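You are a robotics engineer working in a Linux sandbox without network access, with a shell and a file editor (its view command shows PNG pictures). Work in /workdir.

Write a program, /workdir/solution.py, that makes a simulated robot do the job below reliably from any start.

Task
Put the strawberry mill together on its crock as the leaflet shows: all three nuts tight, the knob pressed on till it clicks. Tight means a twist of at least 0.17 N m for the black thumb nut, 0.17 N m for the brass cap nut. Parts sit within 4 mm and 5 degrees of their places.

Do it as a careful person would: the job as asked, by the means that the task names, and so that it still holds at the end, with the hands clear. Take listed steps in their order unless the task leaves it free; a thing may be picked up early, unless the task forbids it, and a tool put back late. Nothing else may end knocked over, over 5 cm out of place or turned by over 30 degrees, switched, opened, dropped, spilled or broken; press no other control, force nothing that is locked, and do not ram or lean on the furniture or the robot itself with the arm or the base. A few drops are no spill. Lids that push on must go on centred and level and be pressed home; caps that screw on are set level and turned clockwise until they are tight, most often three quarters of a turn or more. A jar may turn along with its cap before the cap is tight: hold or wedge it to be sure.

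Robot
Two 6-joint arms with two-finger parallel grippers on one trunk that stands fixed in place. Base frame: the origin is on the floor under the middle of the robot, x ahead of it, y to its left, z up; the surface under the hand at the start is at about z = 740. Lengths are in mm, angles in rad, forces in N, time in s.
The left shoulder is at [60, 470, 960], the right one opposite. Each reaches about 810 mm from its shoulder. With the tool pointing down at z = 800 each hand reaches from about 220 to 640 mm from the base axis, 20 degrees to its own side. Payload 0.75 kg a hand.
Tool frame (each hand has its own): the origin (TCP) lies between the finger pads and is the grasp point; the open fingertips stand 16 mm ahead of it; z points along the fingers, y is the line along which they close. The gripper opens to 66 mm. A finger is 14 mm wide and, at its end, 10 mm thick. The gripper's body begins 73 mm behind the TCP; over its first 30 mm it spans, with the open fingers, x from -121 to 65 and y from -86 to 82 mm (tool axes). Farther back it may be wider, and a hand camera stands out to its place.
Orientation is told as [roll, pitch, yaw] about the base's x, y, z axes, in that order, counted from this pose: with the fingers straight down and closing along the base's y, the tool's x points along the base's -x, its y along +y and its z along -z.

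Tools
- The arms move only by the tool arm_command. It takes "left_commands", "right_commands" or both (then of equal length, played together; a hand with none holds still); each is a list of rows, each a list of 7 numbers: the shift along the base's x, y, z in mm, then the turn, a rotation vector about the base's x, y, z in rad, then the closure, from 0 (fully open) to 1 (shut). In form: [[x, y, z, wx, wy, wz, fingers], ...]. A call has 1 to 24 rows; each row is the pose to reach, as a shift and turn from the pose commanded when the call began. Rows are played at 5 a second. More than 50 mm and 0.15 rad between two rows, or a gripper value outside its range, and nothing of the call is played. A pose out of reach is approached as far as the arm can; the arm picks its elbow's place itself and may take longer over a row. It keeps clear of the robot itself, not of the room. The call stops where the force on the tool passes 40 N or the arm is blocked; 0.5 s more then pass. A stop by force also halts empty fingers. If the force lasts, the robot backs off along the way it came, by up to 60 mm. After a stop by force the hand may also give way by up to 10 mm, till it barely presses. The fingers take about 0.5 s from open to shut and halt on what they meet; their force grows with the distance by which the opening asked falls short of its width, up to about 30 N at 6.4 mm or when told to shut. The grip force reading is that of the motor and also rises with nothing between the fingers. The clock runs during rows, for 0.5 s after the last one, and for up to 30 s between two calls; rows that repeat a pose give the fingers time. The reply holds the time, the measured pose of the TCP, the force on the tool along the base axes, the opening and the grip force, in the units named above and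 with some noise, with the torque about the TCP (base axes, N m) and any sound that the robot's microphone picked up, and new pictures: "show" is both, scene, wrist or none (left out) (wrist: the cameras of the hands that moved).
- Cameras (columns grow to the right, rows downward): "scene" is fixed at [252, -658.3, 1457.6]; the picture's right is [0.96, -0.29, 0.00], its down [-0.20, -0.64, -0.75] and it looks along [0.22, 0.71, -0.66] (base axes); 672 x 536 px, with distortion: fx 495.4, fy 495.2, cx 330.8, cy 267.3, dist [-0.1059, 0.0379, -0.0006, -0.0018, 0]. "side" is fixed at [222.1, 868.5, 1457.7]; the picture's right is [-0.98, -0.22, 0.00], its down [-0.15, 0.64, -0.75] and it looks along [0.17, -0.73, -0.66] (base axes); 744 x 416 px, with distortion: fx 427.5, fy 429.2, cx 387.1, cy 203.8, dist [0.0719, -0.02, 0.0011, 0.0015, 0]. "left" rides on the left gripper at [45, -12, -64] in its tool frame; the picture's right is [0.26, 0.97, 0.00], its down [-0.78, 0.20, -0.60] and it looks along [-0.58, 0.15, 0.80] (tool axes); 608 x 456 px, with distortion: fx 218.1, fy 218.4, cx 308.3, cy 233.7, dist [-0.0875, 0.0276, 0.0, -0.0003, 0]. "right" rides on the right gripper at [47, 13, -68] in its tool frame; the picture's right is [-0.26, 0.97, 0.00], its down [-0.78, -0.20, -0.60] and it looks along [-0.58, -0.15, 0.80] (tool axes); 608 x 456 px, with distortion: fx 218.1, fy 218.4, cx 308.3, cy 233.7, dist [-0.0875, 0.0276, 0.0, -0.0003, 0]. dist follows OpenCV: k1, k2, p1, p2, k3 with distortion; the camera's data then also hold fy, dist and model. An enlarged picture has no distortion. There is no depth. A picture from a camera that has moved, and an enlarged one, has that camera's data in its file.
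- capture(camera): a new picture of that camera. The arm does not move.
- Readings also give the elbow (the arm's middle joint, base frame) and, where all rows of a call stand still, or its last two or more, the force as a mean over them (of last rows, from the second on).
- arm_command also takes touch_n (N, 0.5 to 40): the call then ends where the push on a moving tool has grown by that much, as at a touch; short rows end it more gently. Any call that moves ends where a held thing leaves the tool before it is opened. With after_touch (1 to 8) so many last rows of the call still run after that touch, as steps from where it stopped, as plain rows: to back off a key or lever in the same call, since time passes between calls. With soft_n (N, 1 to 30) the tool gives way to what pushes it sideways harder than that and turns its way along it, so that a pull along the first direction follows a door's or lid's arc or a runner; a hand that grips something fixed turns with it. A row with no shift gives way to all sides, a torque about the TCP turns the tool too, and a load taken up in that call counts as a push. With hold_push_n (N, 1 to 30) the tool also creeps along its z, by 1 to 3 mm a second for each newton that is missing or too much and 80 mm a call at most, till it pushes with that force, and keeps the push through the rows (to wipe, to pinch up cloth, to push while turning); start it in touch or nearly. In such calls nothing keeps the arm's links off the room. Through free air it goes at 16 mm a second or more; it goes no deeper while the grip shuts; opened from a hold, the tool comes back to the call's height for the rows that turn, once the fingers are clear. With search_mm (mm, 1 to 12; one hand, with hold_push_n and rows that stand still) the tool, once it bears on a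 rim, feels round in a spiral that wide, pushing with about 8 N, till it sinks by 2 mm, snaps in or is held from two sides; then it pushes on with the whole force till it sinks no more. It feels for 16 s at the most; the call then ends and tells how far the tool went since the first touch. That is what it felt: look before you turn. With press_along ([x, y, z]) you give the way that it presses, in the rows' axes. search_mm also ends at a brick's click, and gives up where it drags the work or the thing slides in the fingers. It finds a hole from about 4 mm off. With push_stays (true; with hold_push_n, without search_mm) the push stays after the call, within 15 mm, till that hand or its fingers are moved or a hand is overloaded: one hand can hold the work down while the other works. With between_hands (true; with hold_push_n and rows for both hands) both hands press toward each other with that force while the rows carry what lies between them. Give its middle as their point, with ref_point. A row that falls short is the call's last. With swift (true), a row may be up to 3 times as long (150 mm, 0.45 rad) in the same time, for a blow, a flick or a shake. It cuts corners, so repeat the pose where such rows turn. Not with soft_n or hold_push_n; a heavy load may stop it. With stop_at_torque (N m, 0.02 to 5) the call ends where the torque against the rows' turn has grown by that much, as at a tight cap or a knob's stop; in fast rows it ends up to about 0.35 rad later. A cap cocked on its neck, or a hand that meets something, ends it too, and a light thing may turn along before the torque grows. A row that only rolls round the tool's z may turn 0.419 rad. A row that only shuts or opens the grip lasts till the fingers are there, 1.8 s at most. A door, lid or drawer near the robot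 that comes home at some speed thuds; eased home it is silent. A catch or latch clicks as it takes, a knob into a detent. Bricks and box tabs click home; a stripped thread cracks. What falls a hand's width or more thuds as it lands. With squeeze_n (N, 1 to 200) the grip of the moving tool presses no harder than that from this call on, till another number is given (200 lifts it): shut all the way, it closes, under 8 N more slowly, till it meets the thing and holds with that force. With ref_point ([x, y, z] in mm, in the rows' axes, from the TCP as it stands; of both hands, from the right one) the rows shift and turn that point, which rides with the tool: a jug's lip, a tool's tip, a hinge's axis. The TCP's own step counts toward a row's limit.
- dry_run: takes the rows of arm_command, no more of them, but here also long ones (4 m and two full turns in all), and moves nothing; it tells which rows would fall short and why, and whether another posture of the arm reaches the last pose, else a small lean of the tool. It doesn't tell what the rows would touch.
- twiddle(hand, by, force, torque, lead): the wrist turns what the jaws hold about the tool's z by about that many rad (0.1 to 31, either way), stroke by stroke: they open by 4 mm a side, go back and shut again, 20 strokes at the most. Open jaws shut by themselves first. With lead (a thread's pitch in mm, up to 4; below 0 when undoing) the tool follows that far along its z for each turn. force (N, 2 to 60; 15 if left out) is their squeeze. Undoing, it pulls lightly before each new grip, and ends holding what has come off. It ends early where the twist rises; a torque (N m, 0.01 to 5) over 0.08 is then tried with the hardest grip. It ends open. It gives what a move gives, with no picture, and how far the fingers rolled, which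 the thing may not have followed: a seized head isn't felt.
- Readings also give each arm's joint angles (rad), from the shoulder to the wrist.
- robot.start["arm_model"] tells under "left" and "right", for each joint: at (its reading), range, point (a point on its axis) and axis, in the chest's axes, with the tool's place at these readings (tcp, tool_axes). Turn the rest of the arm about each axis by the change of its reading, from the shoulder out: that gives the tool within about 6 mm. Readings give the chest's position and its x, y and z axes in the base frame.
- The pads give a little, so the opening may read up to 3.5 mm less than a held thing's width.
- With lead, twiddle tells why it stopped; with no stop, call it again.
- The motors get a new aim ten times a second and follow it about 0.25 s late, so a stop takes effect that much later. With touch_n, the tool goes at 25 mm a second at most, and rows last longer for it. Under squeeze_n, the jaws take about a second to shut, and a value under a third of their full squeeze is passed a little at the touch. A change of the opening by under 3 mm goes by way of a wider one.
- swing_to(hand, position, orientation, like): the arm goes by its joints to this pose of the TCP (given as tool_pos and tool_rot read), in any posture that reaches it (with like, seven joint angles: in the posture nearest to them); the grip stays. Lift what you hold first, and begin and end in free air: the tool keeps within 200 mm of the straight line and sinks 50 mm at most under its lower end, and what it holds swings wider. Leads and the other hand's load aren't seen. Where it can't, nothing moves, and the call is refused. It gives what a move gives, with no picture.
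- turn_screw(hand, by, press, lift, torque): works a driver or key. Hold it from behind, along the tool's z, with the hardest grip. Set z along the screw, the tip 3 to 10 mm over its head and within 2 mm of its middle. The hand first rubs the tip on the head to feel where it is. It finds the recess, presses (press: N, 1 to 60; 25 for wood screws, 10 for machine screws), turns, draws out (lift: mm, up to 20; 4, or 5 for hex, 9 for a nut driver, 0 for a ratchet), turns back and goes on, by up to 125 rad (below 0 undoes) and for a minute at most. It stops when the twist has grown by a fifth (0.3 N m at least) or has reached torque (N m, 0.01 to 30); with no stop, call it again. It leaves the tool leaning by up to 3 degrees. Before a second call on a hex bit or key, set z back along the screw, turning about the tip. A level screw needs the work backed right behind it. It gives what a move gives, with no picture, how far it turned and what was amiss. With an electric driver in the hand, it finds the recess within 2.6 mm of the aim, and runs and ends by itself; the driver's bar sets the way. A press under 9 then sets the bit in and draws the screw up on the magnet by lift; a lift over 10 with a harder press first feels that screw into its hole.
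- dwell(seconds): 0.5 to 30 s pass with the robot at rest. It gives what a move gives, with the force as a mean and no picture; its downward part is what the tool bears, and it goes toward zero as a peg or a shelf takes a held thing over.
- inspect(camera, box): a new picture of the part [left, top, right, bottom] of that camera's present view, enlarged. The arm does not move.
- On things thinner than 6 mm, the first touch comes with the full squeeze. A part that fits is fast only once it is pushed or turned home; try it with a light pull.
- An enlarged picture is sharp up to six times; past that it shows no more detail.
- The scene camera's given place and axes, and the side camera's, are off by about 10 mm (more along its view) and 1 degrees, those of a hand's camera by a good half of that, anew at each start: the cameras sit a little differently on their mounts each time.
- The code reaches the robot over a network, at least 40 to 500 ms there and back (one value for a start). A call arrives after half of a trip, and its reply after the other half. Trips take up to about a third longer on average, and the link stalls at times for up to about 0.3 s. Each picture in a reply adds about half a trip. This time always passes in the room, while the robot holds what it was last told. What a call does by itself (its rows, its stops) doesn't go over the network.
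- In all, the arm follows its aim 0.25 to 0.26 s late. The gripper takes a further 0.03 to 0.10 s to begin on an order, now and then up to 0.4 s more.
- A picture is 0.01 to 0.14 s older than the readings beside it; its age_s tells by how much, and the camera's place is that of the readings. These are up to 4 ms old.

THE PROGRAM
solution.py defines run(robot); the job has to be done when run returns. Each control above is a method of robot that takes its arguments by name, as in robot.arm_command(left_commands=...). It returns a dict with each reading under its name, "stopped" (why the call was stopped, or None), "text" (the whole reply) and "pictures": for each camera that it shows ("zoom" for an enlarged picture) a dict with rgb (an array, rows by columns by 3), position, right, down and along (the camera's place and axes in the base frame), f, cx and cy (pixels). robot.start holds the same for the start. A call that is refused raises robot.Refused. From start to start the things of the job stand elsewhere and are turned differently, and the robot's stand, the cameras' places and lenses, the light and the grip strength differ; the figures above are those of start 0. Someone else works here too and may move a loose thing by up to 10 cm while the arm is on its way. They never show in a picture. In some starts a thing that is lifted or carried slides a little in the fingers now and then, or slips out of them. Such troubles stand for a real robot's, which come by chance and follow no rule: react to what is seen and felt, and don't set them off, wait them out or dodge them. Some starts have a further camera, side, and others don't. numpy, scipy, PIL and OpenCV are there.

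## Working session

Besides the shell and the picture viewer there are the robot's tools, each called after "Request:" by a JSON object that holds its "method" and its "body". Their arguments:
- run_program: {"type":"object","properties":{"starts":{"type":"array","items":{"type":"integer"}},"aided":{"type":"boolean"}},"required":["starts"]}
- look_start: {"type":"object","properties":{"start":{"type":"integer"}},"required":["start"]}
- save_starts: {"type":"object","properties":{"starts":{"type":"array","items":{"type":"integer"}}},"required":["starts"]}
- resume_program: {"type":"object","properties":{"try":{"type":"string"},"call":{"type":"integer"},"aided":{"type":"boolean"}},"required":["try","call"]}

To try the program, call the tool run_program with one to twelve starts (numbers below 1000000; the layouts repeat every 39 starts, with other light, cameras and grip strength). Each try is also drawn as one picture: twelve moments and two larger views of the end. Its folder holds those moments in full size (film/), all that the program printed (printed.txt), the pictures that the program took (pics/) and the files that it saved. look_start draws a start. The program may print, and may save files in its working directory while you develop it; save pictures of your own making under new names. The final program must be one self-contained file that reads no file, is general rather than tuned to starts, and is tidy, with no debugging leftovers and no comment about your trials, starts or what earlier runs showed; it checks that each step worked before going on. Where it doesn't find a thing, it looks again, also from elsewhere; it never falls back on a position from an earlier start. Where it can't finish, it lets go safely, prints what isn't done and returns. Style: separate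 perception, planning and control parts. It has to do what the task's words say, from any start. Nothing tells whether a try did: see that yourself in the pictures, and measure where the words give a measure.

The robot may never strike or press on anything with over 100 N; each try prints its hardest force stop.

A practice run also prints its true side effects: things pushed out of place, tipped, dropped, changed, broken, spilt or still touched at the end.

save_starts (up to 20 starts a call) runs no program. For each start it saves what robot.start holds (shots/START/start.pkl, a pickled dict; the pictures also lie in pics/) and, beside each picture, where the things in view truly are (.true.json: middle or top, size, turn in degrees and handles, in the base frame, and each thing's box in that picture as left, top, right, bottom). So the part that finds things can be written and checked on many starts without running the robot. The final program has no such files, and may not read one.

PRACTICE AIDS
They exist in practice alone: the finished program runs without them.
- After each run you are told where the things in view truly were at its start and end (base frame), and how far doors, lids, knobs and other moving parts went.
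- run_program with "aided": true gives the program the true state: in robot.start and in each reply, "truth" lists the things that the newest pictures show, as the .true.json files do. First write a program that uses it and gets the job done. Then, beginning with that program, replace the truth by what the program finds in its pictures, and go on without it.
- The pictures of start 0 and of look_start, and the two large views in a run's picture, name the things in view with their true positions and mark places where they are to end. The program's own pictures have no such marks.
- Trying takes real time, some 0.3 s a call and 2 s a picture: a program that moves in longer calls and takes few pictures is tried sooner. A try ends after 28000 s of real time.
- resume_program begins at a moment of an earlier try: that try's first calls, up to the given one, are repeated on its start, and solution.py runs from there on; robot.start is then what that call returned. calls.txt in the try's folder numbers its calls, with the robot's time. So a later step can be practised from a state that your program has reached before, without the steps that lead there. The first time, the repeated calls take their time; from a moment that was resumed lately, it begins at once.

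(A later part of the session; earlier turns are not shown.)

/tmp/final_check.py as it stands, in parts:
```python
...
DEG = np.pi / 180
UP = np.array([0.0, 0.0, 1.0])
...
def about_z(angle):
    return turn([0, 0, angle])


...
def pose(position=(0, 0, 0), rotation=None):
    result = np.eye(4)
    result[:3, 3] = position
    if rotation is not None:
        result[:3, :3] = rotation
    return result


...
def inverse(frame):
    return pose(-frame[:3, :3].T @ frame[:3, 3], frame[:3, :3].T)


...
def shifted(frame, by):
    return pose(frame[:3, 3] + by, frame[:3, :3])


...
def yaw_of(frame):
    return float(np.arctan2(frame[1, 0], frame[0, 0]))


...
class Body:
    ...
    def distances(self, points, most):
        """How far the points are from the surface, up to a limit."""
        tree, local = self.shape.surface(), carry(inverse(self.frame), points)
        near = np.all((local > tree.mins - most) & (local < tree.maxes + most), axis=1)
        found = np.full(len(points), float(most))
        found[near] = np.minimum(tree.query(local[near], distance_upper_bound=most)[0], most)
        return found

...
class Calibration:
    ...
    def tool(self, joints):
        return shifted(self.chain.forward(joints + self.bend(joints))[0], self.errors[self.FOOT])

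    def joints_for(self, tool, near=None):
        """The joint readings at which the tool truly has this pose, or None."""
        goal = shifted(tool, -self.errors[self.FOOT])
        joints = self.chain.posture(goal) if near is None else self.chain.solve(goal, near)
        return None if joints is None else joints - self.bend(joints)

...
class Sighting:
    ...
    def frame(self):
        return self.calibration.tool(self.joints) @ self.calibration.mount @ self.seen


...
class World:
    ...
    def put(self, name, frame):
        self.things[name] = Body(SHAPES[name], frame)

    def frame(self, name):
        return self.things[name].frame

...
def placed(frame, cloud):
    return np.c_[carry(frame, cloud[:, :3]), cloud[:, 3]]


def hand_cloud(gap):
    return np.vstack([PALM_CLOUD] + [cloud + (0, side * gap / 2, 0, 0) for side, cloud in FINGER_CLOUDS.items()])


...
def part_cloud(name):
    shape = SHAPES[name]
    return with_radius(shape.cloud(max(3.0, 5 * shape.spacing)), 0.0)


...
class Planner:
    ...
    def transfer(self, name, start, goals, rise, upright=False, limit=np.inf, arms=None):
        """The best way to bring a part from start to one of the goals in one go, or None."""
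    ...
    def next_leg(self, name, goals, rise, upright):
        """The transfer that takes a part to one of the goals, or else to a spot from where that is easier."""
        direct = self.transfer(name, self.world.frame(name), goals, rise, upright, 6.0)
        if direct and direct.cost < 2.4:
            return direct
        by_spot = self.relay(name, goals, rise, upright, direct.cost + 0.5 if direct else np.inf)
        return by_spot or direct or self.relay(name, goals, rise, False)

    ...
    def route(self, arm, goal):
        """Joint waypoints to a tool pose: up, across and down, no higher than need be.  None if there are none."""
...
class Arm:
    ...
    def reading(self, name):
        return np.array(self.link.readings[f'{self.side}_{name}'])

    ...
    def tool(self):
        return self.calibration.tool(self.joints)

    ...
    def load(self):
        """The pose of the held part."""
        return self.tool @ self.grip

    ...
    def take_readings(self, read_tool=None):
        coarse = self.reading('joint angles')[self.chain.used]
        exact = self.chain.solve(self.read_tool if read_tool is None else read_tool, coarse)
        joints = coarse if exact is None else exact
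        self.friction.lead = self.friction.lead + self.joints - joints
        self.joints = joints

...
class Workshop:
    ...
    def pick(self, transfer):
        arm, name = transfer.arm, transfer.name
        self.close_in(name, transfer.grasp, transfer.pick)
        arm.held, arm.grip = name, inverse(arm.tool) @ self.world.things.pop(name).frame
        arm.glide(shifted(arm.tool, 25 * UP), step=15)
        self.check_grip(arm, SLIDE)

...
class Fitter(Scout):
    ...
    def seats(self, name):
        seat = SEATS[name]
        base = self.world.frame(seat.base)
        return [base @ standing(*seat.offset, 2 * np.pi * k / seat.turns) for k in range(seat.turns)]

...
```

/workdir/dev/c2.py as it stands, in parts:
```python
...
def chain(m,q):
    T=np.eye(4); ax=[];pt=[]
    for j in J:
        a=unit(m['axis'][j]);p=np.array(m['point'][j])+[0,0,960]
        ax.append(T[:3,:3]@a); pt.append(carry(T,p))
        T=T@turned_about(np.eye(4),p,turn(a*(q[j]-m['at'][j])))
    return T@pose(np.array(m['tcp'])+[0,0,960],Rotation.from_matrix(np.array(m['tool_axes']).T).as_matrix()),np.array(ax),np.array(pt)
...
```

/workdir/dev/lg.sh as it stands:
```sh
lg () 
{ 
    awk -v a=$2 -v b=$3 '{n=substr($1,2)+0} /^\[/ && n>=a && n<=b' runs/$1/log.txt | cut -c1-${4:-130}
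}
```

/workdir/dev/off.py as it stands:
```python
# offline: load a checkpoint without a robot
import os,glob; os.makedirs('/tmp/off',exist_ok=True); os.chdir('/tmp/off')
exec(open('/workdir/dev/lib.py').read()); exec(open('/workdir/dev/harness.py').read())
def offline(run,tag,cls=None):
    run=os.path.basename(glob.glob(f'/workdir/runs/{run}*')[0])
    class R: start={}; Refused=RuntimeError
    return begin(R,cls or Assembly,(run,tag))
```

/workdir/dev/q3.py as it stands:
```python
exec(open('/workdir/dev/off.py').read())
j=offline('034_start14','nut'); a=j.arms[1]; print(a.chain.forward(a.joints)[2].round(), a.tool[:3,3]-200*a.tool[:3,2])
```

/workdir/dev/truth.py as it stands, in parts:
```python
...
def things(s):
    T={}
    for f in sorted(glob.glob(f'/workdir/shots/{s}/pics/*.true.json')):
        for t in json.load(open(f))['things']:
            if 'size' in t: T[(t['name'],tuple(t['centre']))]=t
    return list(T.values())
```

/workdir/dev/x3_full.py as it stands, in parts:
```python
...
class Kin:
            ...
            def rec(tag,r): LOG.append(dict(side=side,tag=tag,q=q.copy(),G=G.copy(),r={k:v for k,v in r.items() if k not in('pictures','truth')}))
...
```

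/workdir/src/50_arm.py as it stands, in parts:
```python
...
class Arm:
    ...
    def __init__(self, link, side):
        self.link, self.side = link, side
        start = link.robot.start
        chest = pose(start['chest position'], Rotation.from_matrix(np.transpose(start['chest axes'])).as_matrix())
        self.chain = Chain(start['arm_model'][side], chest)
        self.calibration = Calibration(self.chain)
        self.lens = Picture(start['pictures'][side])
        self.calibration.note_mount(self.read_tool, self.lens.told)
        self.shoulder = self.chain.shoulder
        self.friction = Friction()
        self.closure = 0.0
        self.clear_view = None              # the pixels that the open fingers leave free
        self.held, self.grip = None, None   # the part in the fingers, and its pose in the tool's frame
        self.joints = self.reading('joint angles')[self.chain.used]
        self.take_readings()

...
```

```bash
cd /workdir; cat > /tmp/a1.py <<'E'
exec(open('/workdir/dev/off.py').read())
import pickle
job=offline('039_start2','hop'); W=job.world; PL=job.planner
L=pickle.load(open('/workdir/runs/039_start2/rec.pkl','rb'))
T=PL.next_leg('sieve',job.seats('sieve'),62,False); A=T.arm
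print(A.side,T.cost,T.goal[:3,3],W.frame('sieve')[:3,3])
job.link.readings.update(L[177][2]); job.link.readings.update({k:v for k,v in L[176][2].items()}); A.joints=A.reading('joint angles')[A.chain.used]; A.take_readings()
A.held='sieve'; F=W.things.pop('sieve').frame; A.grip=inverse(T.pick.tool)@F
print(A.tool[:3,3],A.joints)
goal=shifted(T.goal,62*UP)@inverse(A.grip)
print(A.calibration.joints_for(goal), PL.route(A,goal))
for d in (0.3,1,2): print(A.calibration.joints_for(goal@pose((0,0,0),about_z(d*DEG))),A.calibration.joints_for(goal@pose((0,0,0),about_z(-d*DEG))))
print(A.chain.limits)
job=offline('039_start9','pad'); W=job.world; PL=job.planner
T=PL.next_leg('bar',job.seats('bar'),36,False); print(T.arm.side,T.cost,T.goal[:3,3],yaw_of(T.goal)/DEG)
for sh in ([0,0,0],[2,0,0],[0,-2,0],[0,0,-1],[0,0,-2],[0,0,1]):
    W.put('bar',shifted(T.goal,sh))
    d=PL.transfer('bar',W.frame('bar'),job.seats('bar'),36,False); print(sh,d and (d.arm.side,d.cost,d.grasp.lean/DEG,d.grasp.cost,d.pick.cost,d.place.cost))
E
python /tmp/a1.py; source dev/lg.sh; lg 039_start9 241 290 140 | grep -v down
```

```text
left 0.11896708926410703 [390.68 223.46 802.37] [368.35 537.39 744.98]
[369.23 537.27 790.4 ] [-0.22  0.28  2.23  0.    0.66 -0.27]
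[ 0.64  0.32  1.75 -0.02  1.11 -0.26] None
[ 0.64  0.32  1.75 -0.02  1.11 -0.26] [ 0.64  0.32  1.75 -0.02  1.11 -0.25]
[ 0.64  0.32  1.75 -0.02  1.11 -0.27] [ 0.64  0.32  1.75 -0.02  1.11 -0.24]
[ 0.64  0.32  1.75 -0.02  1.11 -0.29] [ 0.64  0.32  1.75 -0.02  1.11 -0.22]
[[-3.05  3.05]
 [-1.82  1.22]
 [ 0.03  3.11]
 [-3.05  3.05]
 [-1.83  2.2 ]
 [-3.05  3.05]]
right 0.12740505034658756 [390. -70. 740.] 59.99999999999999
[0, 0, 0] ('left', np.float64(3.1940772727708784), np.float64(35.0), np.float64(0.796312678477436), np.float64(1.977511203628627), np.float64(0.4202533906648154))
[2, 0, 0] ('left', np.float64(3.3269280328385946), np.float64(35.0), np.float64(0.796312678477436), np.float64(2.1103619636963433), np.float64(0.4202533906648154))
[0, -2, 0] ('left', np.float64(3.3419983406623053), np.float64(35.0), np.float64(0.796312678477436), np.float64(2.125432271520054), np.float64(0.4202533906648154))
[0, 0, -1] ('left', np.float64(3.2215316012596835), np.float64(35.0), np.float64(0.796312678477436), np.float64(2.0049655321174322), np.float64(0.4202533906648154))
[0, 0, -2] ('left', np.float64(3.249986734297066), np.float64(35.0), np.float64(0.796312678477436), np.float64(2.033420665154815), np.float64(0.4202533906648154))
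[0, 0, 1] ('left', np.float64(3.166797903359533), np.float64(35.0), np.float64(0.796312678477436), np.float64(1.9502318342172815), np.float64(0.4202533906648154))
[241] locate hopper 0.61 400 [-0.4 -0.1 -0.2 -0.2 -0.2  0.1] 0.23
[241] locate paddle 0.54 400 [-0.  -0.3  0.4 -0.4  0.1  0.7] 0.9
[241] seated paddle 0.61 0.54 [-0.36  0.35  0.39] 0.4 0.67 [('paddle', [385.0, 150.0, 839.0], 131.0, 0, [806.0, 873.0])]
[241] checkpoint pad t 381.0 cpu 55 MB 272 18:18
[241] shift bar right 0.13 [390. -70. 740.]
[245] locate bar 0.69 400 [-0.2 -0.3  0.2  0.4  0.1 -0. ] 0.15
[246] at 14 [-0.9 -0.5 -1.1  0.1 -0.2 -0.1]
[247] locate bar 0.68 400 [ 0.  -0.1 -0.   0.3  0.   0. ] 0.14
[249] at 0 [ 0.6 -0.1 -0.4  0.2 -0.4 -0. ]
[250] shut 25.7 26
[252] locate bar 0.74 400 [ 0.2 -0.2 -0.3  0.2 -0.  -0. ] 0.26
[252] grip 25.7 [ 1.42 -0.09 17.81] [-0.1 -0.3]
[255] locate bar 0.69 400 [-0.2  0.3  0.1 -0.2 -0.1  0. ] 0.27
[255] grip 25.7 [ 1.4  -0.04 17.65] [-0.3 -0. ]
[262] shift bar right 0.12 [390. -70. 740.]
[265] locate bar 0.66 400 [-0.5  0.4  1.  -0.6  0.5  0. ] 0.14
[268] at 14 [-0.6 -1.2 -0.6 -0.6  0.2  0.1]
[269] locate bar 0.65 400 [-0.  -0.  -0.3 -0.5  0.3 -0. ] 0.14
[273] at 0 [ 0.5 -0.3 -0.4 -0.2 -0.3 -0.1]
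[274] shut 25.3 26
[276] locate bar 0.67 400 [-0.5  0.9 -0.8 -0.2  0.   0.1] 0.27
[276] grip 25.3 [ 2.29 -0.01 18.02] [0.2 0.5]
[278] locate bar 0.67 400 [-0.5 -0.1 -0.4 -0.1 -0.  -0.1] 0.28
[278] grip 25.3 [ 2.27 -0.03 18.08] [-0.2 -0.1]
[285] shift bar right 0.12 [390. -70. 740.]
[288] locate bar 0.65 400 [-1.4 -0.3  0.7 -0.6  0.5  0. ] 0.18
[290] at 14 [ 0.1  0.7  0.7 -0.  -0.4 -0. ]
```

```bash
cd /workdir; cat > /tmp/a1.py <<'E'
exec(open('/workdir/dev/off.py').read())
import pickle
job=offline('039_start2','hop'); W=job.world; PL=job.planner
L=pickle.load(open('/workdir/runs/039_start2/rec.pkl','rb'))
T=PL.next_leg('sieve',job.seats('sieve'),62,False); A=T.arm
job.link.readings.update(L[177][2]); job.link.readings.update({k:v for k,v in L[176][2].items()}); A.joints=A.reading('joint angles')[A.chain.used]; A.take_readings()
A.held='sieve'; F=W.things.pop('sieve').frame; A.grip=inverse(T.pick.tool)@F
goal=shifted(T.goal,62*UP)@inverse(A.grip)
cloud=np.vstack([hand_cloud(A.gap),placed(A.grip,part_cloud('sieve'))])
def room(tool):
    j=A.calibration.joints_for(tool)
    if j is None: return None
    return {n:round(float(np.min(b.distances(placed(tool,cloud)[:,:3],40)-cloud[:,3])),1) for n,b in W.things.items() if np.min(b.distances(placed(tool,cloud)[:,:3],40))<40}, j
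for up in (0,25,60,100,150,200): print(up,room(shifted(A.tool,up*UP)),'|',room(shifted(goal,up*UP)))
print({n:b.frame[:3,3] for n,b in W.things.items()})
E
python /tmp/a1.py
```

```text
0 ({'left tray': 19.9, 'paddle': 4.4}, array([-0.22,  0.28,  2.23,  0.  ,  0.66, -0.27])) | ({'crock': 27.7, 'hopper': 21.9}, array([ 0.64,  0.32,  1.75, -0.02,  1.11, -0.26]))
25 ({'paddle': 8.2}, array([-0.22,  0.21,  2.22,  0.  ,  0.75, -0.27])) | ({}, array([ 0.64,  0.28,  1.71, -0.02,  1.18, -0.26]))
60 ({'paddle': 22.9}, array([-0.22,  0.12,  2.19,  0.  ,  0.87, -0.27])) | ({}, array([ 0.64,  0.24,  1.64, -0.02,  1.29, -0.26]))
100 ({}, array([-0.22,  0.03,  2.13, -0.  ,  1.01, -0.26])) | ({}, array([ 0.64,  0.21,  1.55, -0.02,  1.41, -0.26]))
150 ({}, array([-0.22, -0.05,  2.04, -0.  ,  1.18, -0.26])) | ({}, array([ 0.64,  0.19,  1.41, -0.02,  1.57, -0.26]))
200 ({}, array([-0.22, -0.11,  1.93, -0.  ,  1.35, -0.26])) | ({}, array([ 0.64,  0.2 ,  1.23, -0.02,  1.74, -0.26]))
{'leaflet': array([670., 190., 740.]), 'crock': array([390.84, 222.97, 739.36]), 'bar': array([439.45, -89.36, 755.8 ]), 'left tray': array([450.82, 477.97, 740.  ]), 'right tray': array([ 443.18, -139.21,  740.  ]), 'knob': array([522.3 , -41.  , 743.65]), 'cap': array([407.86,  59.71, 738.7 ]), 'nut': array([ 418.18, -309.78,  740.62]), 'second nut': array([ 338.25, -228.62,  744.71]), 'crank': array([ 276.6 , -211.36,  758.92]), 'paddle': array([362.64, 479.48, 744.55]), 'hopper': array([390.69, 223.48, 799.37])}
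```

```bash
cd /workdir; cat > /tmp/a2.py <<'E'
import pickle,glob,re,numpy as np
allf=[]
for run in sorted(glob.glob('/workdir/runs/039*')):
    L=pickle.load(open(run+'/rec.pkl','rb')); F=[]
    for l in open(run+'/moves.txt'):
        w=l.split(); k=int(w[0])
        if w[2]=='F':
            side='left' if w[1]=='l' else 'right'
            f=L[k][2].get(side+'_contact_force')
            if f is not None: F.append((k,*f))
    F=np.array(F); z=F[:,3]
    print(run[-6:],len(F),np.percentile(z,[1,50,90,97,99]).round(1),'big',[(int(k),round(v)) for k,v in zip(F[:,0],z) if v>13][:22])
E
python /tmp/a2.py; for r in 1 2 4 6 8 9; do awk '/nut at/{h=$0} /stroke (True|False) False/{print substr(h,1,40), "|", substr($0,1,50)}' runs/039_start$r/log.txt; echo; done
```

```text
start1 355 [-6.6 -0.9  3.   3.4  4.1] big []
start2 485 [-6.6 -0.4  3.1  3.9  4.3] big []
start4 413 [-6.4 -0.8  3.1  3.9  4.4] big []
start5 246 [-7.   0.5  3.4  4.8  5.6] big []
start6 504 [-7.7 -0.9  3.5 20.7 34.2] big [(220, 19), (221, 24), (222, 29), (223, 34), (224, 40), (228, 14), (229, 21), (230, 14), (231, 21), (252, 19), (253, 28), (254, 34), (255, 37), (257, 15), (259, 15), (263, 35), (265, 24), (267, 17), (269, 21), (827, 36), (829, 32), (831, 38)]
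start7 280 [-6.5 -0.5  2.8  3.6  3.9] big []
start8 403 [-6.3 -1.2  2.7  3.8 24.1] big [(655, 17), (656, 20), (657, 22), (658, 24), (659, 25), (660, 26), (661, 28), (662, 29)]
start9 485 [-6.7 -0.6  3.   3.9  4.8] big []
[440] nut at [-1.1 -5.1 -0.2] [([459.0,  | [445] stroke False False -2.56 -0.05 -0.32
[551] nut at [-0.9 -5.9 -1.3] [([460.0,  | [556] stroke False False -2.37 -0.04 -0.41
[789] nut at [-1.6  0.3 -0.8] [([381.0,  | [794] stroke False False -2.54 -0.03 -0.35

[466] nut at [-0.1  2.2  0.9] [([354.0,  | [471] stroke False False -2.69 -0.02 -0.31
[756] nut at [0.2 1.2 0.6] [([382.0, 140 | [762] stroke False False -2.66 -0.03 -0.23
[999] nut at [ 1.9 -1.4 -0.1] [([395.0,  | [1004] stroke False False 0.36 -0.05 -0.13

[435] nut at [-5.4 -1.   1.2] [([383.0,  | [441] stroke False False -2.27 -0.06 -0.34
[575] nut at [-5.2  0.9  1.6] [([315.0,  | [580] stroke False False -2.58 -0.05 -0.11
[820] nut at [ 0.7  0.3 -1.1] [([337.0,  | [824] stroke False False 1.06 -0.05 -0.24

[627] nut at [ 0.7 -0.3 -1.8] [([294.0,  | [633] stroke False False -2.62 -0.03 -0.41
[737] nut at [-2.8  0.8 -0.2] [([448.0,  | [744] stroke False False -2.64 -0.02 -0.3
[1023] nut at [ 1.1  2.1 -0.8] [([371.0, | [1027] stroke False False -2.01 -0.06 -0.27

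[466] nut at [-2.5  0.   0.7] [([474.0,  | [471] stroke False False -2.5 -0.03 -0.38
[580] nut at [ 0.2  1.5 -0.1] [([472.0,  | [585] stroke False False -2.06 -0.03 -0.3
[860] nut at [-1.1  0.8 -1.5] [([390.0,  | [865] stroke False False -1.85 -0.03 -0.28

[603] nut at [-1.6  0.1  1.4] [([468.0,  | [608] stroke False False -2.01 -0.03 -0.3
[728] nut at [-3.6  1.8  0.6] [([463.0,  | [733] stroke False False -2.3 -0.03 -0.26
[991] nut at [-0.8 -1.2 -0.8] [([378.0,  | [999] stroke False False 1.08 -0.03 -0.36
```

```bash
cd /workdir; grep -l "left the tool" runs/*/log.txt runs/*/printed.txt 2>/dev/null; grep -h "left the tool" runs/*/log.txt | head; ls -d runs/* | sed 's/runs\///' | tr '\n' ' '; grep -h "SETBACK" runs/039*/log.txt | grep -v zero-size | cut -c1-100
```

```text
runs/014_start0/log.txt
runs/015_start0/log.txt
[92] STOPPED arm_command stopped in row 5 (left hand): the held thing left the tool; the commanded pose is now the measured one
[145] STOPPED arm_command stopped in row 4 (left hand): the held thing left the tool; the commanded pose is now the measured one
003_start0 004_start0 005_start0 006_start0 007_start0 007_start5 008_start0 008_start1 008_start10 008_start12 008_start14 008_start16 008_start2 008_start23 008_start3 008_start5 008_start7 008_start9 009_start0 010_start0 011_start1 012_start1 013_start0 014_start0 015_start0 016_start0 017_start0 018_start0 019_start0 020_start0 021_start0 022_start0 023_start0 024_start0 025_start0 026_start0 027_start0 028_start0 029_start0 030_start0 031_start1 031_start10 031_start11 031_start13 031_start14 031_start16 031_start2 031_start3 031_start4 031_start6 031_start7 031_start8 032_start0 032_start14 032_start3 033_start14 034_start14 035_start14 036_start0 036_start14 036_start3 037_start0 037_start14 037_start3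 038_start0 039_start1 039_start2 039_start4 039_start5 039_start6 039_start7 039_start8 039_start9 [102] SETBACK hopper the nut is not where it was 
[177] SETBACK sieve there is no free way for the hand 
[522] SETBACK second nut the crock is not where it was 
[619] SETBACK second nut the crock is not to be found 
[312] SETBACK nut the nut is not where it was 
[337] SETBACK nut the nut is not in the fingers 
[353] SETBACK nut the hand met something on its way 
[358] SETBACK nut the hand met something on its way 
[363] SETBACK nut the hand met something on its way 
[389] SETBACK nut the nut is not where it was 
[472] SETBACK nut the hand met something on its way 
[477] SETBACK nut the hand met something on its way 
[102] SETBACK hopper the crock is not where it was 
[345] SETBACK sieve the sieve is not in the fingers 
[350] SETBACK sieve there is no free way for the hand 
[370] SETBACK sieve the sieve is not where it was 
[852] SETBACK cap the cap sits askew in the fingers 
[605] SETBACK crank there is no free way for the hand 
[609] SETBACK crank there is no free way for the hand 
[612] SETBACK crank there is no free way for the hand 
[615] SETBACK crank there is no free way for the hand 
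[618] SETBACK crank there is no free way for the hand 
[621] SETBACK crank there is no free way for the hand 
[624] SETBACK crank there is no free way for the hand 
[229] SETBACK paddle the paddle is not where it was 
[242] SETBACK paddle the paddle is not where it was 
[255] SETBACK paddle the paddle is not where it was 
[597] SETBACK crank the crank is not where it was 
[690] SETBACK cap the cap sits askew in the fingers 
[323] SETBACK bar no hand can bring the bar to the mill 
[411] SETBACK bar no hand can bring the bar to the mill 
[746] SETBACK crank the crank is not where it was 
```

```bash
cd /workdir; grep -B6 -A6 "left the tool" runs/014_start0/log.txt | cut -c1-170; echo; grep -B5 -A5 "left the tool" runs/015_start0/log.txt | cut -c1-170; source dev/lg.sh; lg 039_start8 650 692 140 | grep -v "down\|hover"; lg 039_start6 820 853 140 | grep -v "down\|hover"
```

```text
[83] plan hopper left 0.17 0.0 65.4 65.4 0.7 [78.1  2.5 59. ]
[86] locate hopper 0.73 400 [ 0.3 -0.3 -0.2 -0.   0.   0. ] 0.26
[88] at 14 [ 0.8 -0.4 -1.8 -0.1 -0.5  0.4]
[89] locate hopper 0.71 400 [-0.1  0.  -0.1 -0.   0.   0. ] 0.21
[90] at 0 [ 0.3  0.1 -1.3 -0.1  0.2  0.3]
[91] shut 43.2 43.4 [-0.5 -0.2 -0.3  0.   0.2  0.1]
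[92] STOPPED arm_command stopped in row 5 (left hand): the held thing left the tool; the commanded pose is now the measured one
[93] locate hopper 0.18 400 [  0.1  -0.5 -12.5  -0.2   3.3   1.9] 0.39
[93] locate hopper 0.72 400 [  1.1   9.4 -24.    0.1  -0.2  -0.8] 1.1
[93] grip 0.0 [ 1.36 88.15 84.09] [-0.21 -0.26 90.54]
[97] locate hopper 0.07 400 [ 1.4 -5.3  3.   2.9 -3.3 -1.9] 0.34
[97] locate hopper 0.09 400 [-13.6  -9.9   8.5  10.6  -5.1   5.9] 1.62
[97] Traceback (most recent call last):

[132] 70 26.4 [('hopper', [555.0, 459.0, 839.0], -103.0, 4, [800.0, 877.0])] [ 0.9  0.4 -7.1] [-0.2  -0.11  0.08]
[138] locate hopper 0.73 400 [ 2.7 -2.7 -0.1 -0.  -0.   0.1] 0.21
[140] == ear-wall [-0.2 -0.5  0.6  0.1  0.3 -0.3] 44.6 30.3
[142] 12 42.9 [('hopper', [561.0, 457.0, 780.0], -104.0, 5, [739.0, 821.0])] [ 2.3 -0.6 -5.4] [ 0.13 -0.14 -0.03]
[144] 30 41.7 [('hopper', [558.0, 455.0, 784.0], -104.0, 11, [734.0, 835.0])] [ 1.8  0.8 -6.8] [-0.21 -0.08  0.08]
[145] STOPPED arm_command stopped in row 4 (left hand): the held thing left the tool; the commanded pose is now the measured one
[146] 50 0.0 [('hopper', [559.0, 465.0, 775.0], -93.0, 0, [744.0, 807.0])] [ 3.5 -0.7  1.4] [0.04 0.14 0.04]
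[151] locate hopper 0.74 400 [ 0.1  7.6 -0.  -0.   0.  10.4] 0.26
[156] == stud [-0.6  0.5 -0.6 -0.5  0.1 -0.1] 4.9 30.5
[158] 12 4.7 [('hopper', [560.0, 466.0, 784.0], -94.0, 0, [752.0, 816.0])] [ 6.1 -1.  -7.1] [-0.11  0.13 -0.09]
[160] 30 4.7 [('hopper', [559.0, 466.0, 802.0], -94.0, 0, [769.0, 834.0])] [ 0.9 -0.4 -7. ] [-0.16 -0.12 -0.04]
[652] locate cap 0.71 400 [-0.3 -0.2  0.1  0.2  0.4  0. ] 0.15
[653] at 14 [ 0.4 -0.4  1.4 -0.1 -0.2  0. ]
[654] locate cap 0.71 400 [-0.1 -0.   0.5  0.2  0.3  0. ] 0.1
[662] at 0 [-3.7  0.1 -7.9  0.   0.8  0.1]
[663] shut 20.5 23
[665] locate cap 0.7 320 [ 0.4  1.8  0.1  0.8  0.6 -0. ] 0.13
[665] grip 20.3 [ 7.26  0.37 30.04] [ 1.4 -0.7]
[668] locate cap 0.66 348 [-0.2  0.6 -0.   0.1  0.  -0. ] 0.11
[668] grip 20.3 [ 7.22  0.42 30.1 ] [ 0.3 -0.7]
[668] vantage 0.42 [0. 0. 0.]
[670] locate hopper+bar 0.47 312 [ 0.2  0.1 -0.1 -0.2  0.1  0. ] 0.23
[679] locate thread 0.6 177 [-1.5 -1.1 -0.3  0.1  0.  -0. ] 0.05
[682] locate thread 0.0 0 [0. 0. 0. 0. 0. 0.] 0.01
[682] sighted [-1.61 -1.11 -0.02]
[683] locate cap 0.69 370 [-0.3  0.1 -1.2 -0.1  4.1 -0.1] 0.07
[683] grip 20.3 [ 6.27  0.02 31.24] [0.5 1.7]
[690] locate cap 0.61 349 [ 0.1  0.6 -0.  -0.9  0.3  0. ] 0.05
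[690] grip 20.3 [ 6.05  0.24 31.39] [0.3 0.7]
[690] SETBACK cap the cap sits askew in the fingers 
[821] locate hopper 0.57 352 [ 0.5 -0.2  0.5  0.5  0.3 -0.4] 0.28
[821] locate crank 0.62 400 [-0.7  0.9 -1.2 -4.2  5.8  1.1] 0.76
[821] seated crank 0.57 0.62 [-1.03  0.26  1.82] 7.15 0.87 [('crank', [398.0, -132.0, 868.0], 10.0, 7, [851.0, 886.0])]
[821] checkpoint cra t 1224.2 cpu 157 MB 274 18:48
[821] fetch cap right 0.14 0.0 45 45
[824] locate cap 0.81 351 [-0.1 -0.1 -0.   0.1  0.  -0. ] 0.12
[825] at 14 [ 0.7  1.   2.9  0.4 -0.4 -0.1]
[826] locate cap 0.74 361 [-0.2  0.2  0.2  0.1  0.  -0. ] 0.1
[828] STOPPED arm_command stopped in row 2 (right hand): the force on the tool passed its limit at 40 N (the readings are from after the sto
[830] STOPPED arm_command stopped in row 2 (right hand): the force on the tool passed its limit at 48 N (the readings are from after the sto
[832] STOPPED arm_command stopped in row 2 (right hand): the force on the tool passed its limit at 44 N (the readings are from after the sto
[834] STOPPED arm_command stopped in row 2 (right hand): the force on the tool passed its limit at 44 N (the readings are from after the sto
[834] at 0 [-6.  -1.3 -7.8 -0.4  1.3 -0.1]
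[835] shut 20.1 23
[837] locate cap 0.66 359 [ 4.4 -3.7  0.2  0.8  0.6  0. ] 0.14
[837] grip 20.1 [ 5.99  0.64 30.21] [ 0.4 -0.7]
[841] locate cap 0.66 358 [-0.   0.2 -0.3  0.2  0.2  0. ] 0.12
[841] grip 20.1 [ 5.98  0.68 30.39] [ 0.1 -0.8]
[841] vantage 0.39 [0. 0. 0.]
[843] locate hopper+bar 0.45 340 [ 0.1  0.7 -0.2 -0.1 -0.2 -0.2] 0.22
[845] locate thread 0.51 170 [-0.2  0.7  0.5 -0.1  0.  -0. ] 0.04
[848] locate thread 0.0 0 [0. 0. 0. 0. 0. 0.] 0.01
[848] sighted [-0.    0.74  0.  ]
[849] locate cap 0.59 359 [ 0.  -0.  -0.   0.2  0.1  0. ] 0.11
[849] grip 20.1 [ 5.99  0.66 30.39] [-3.5  2. ]
[852] locate cap 0.61 358 [ 0.6  1.1  0.1  0.3 -0.2 -0. ] 0.07
[852] grip 20.1 [ 6.14  0.65 30.26] [ 0.3 -0.4]
[852] SETBACK cap the cap sits askew in the fingers 
```

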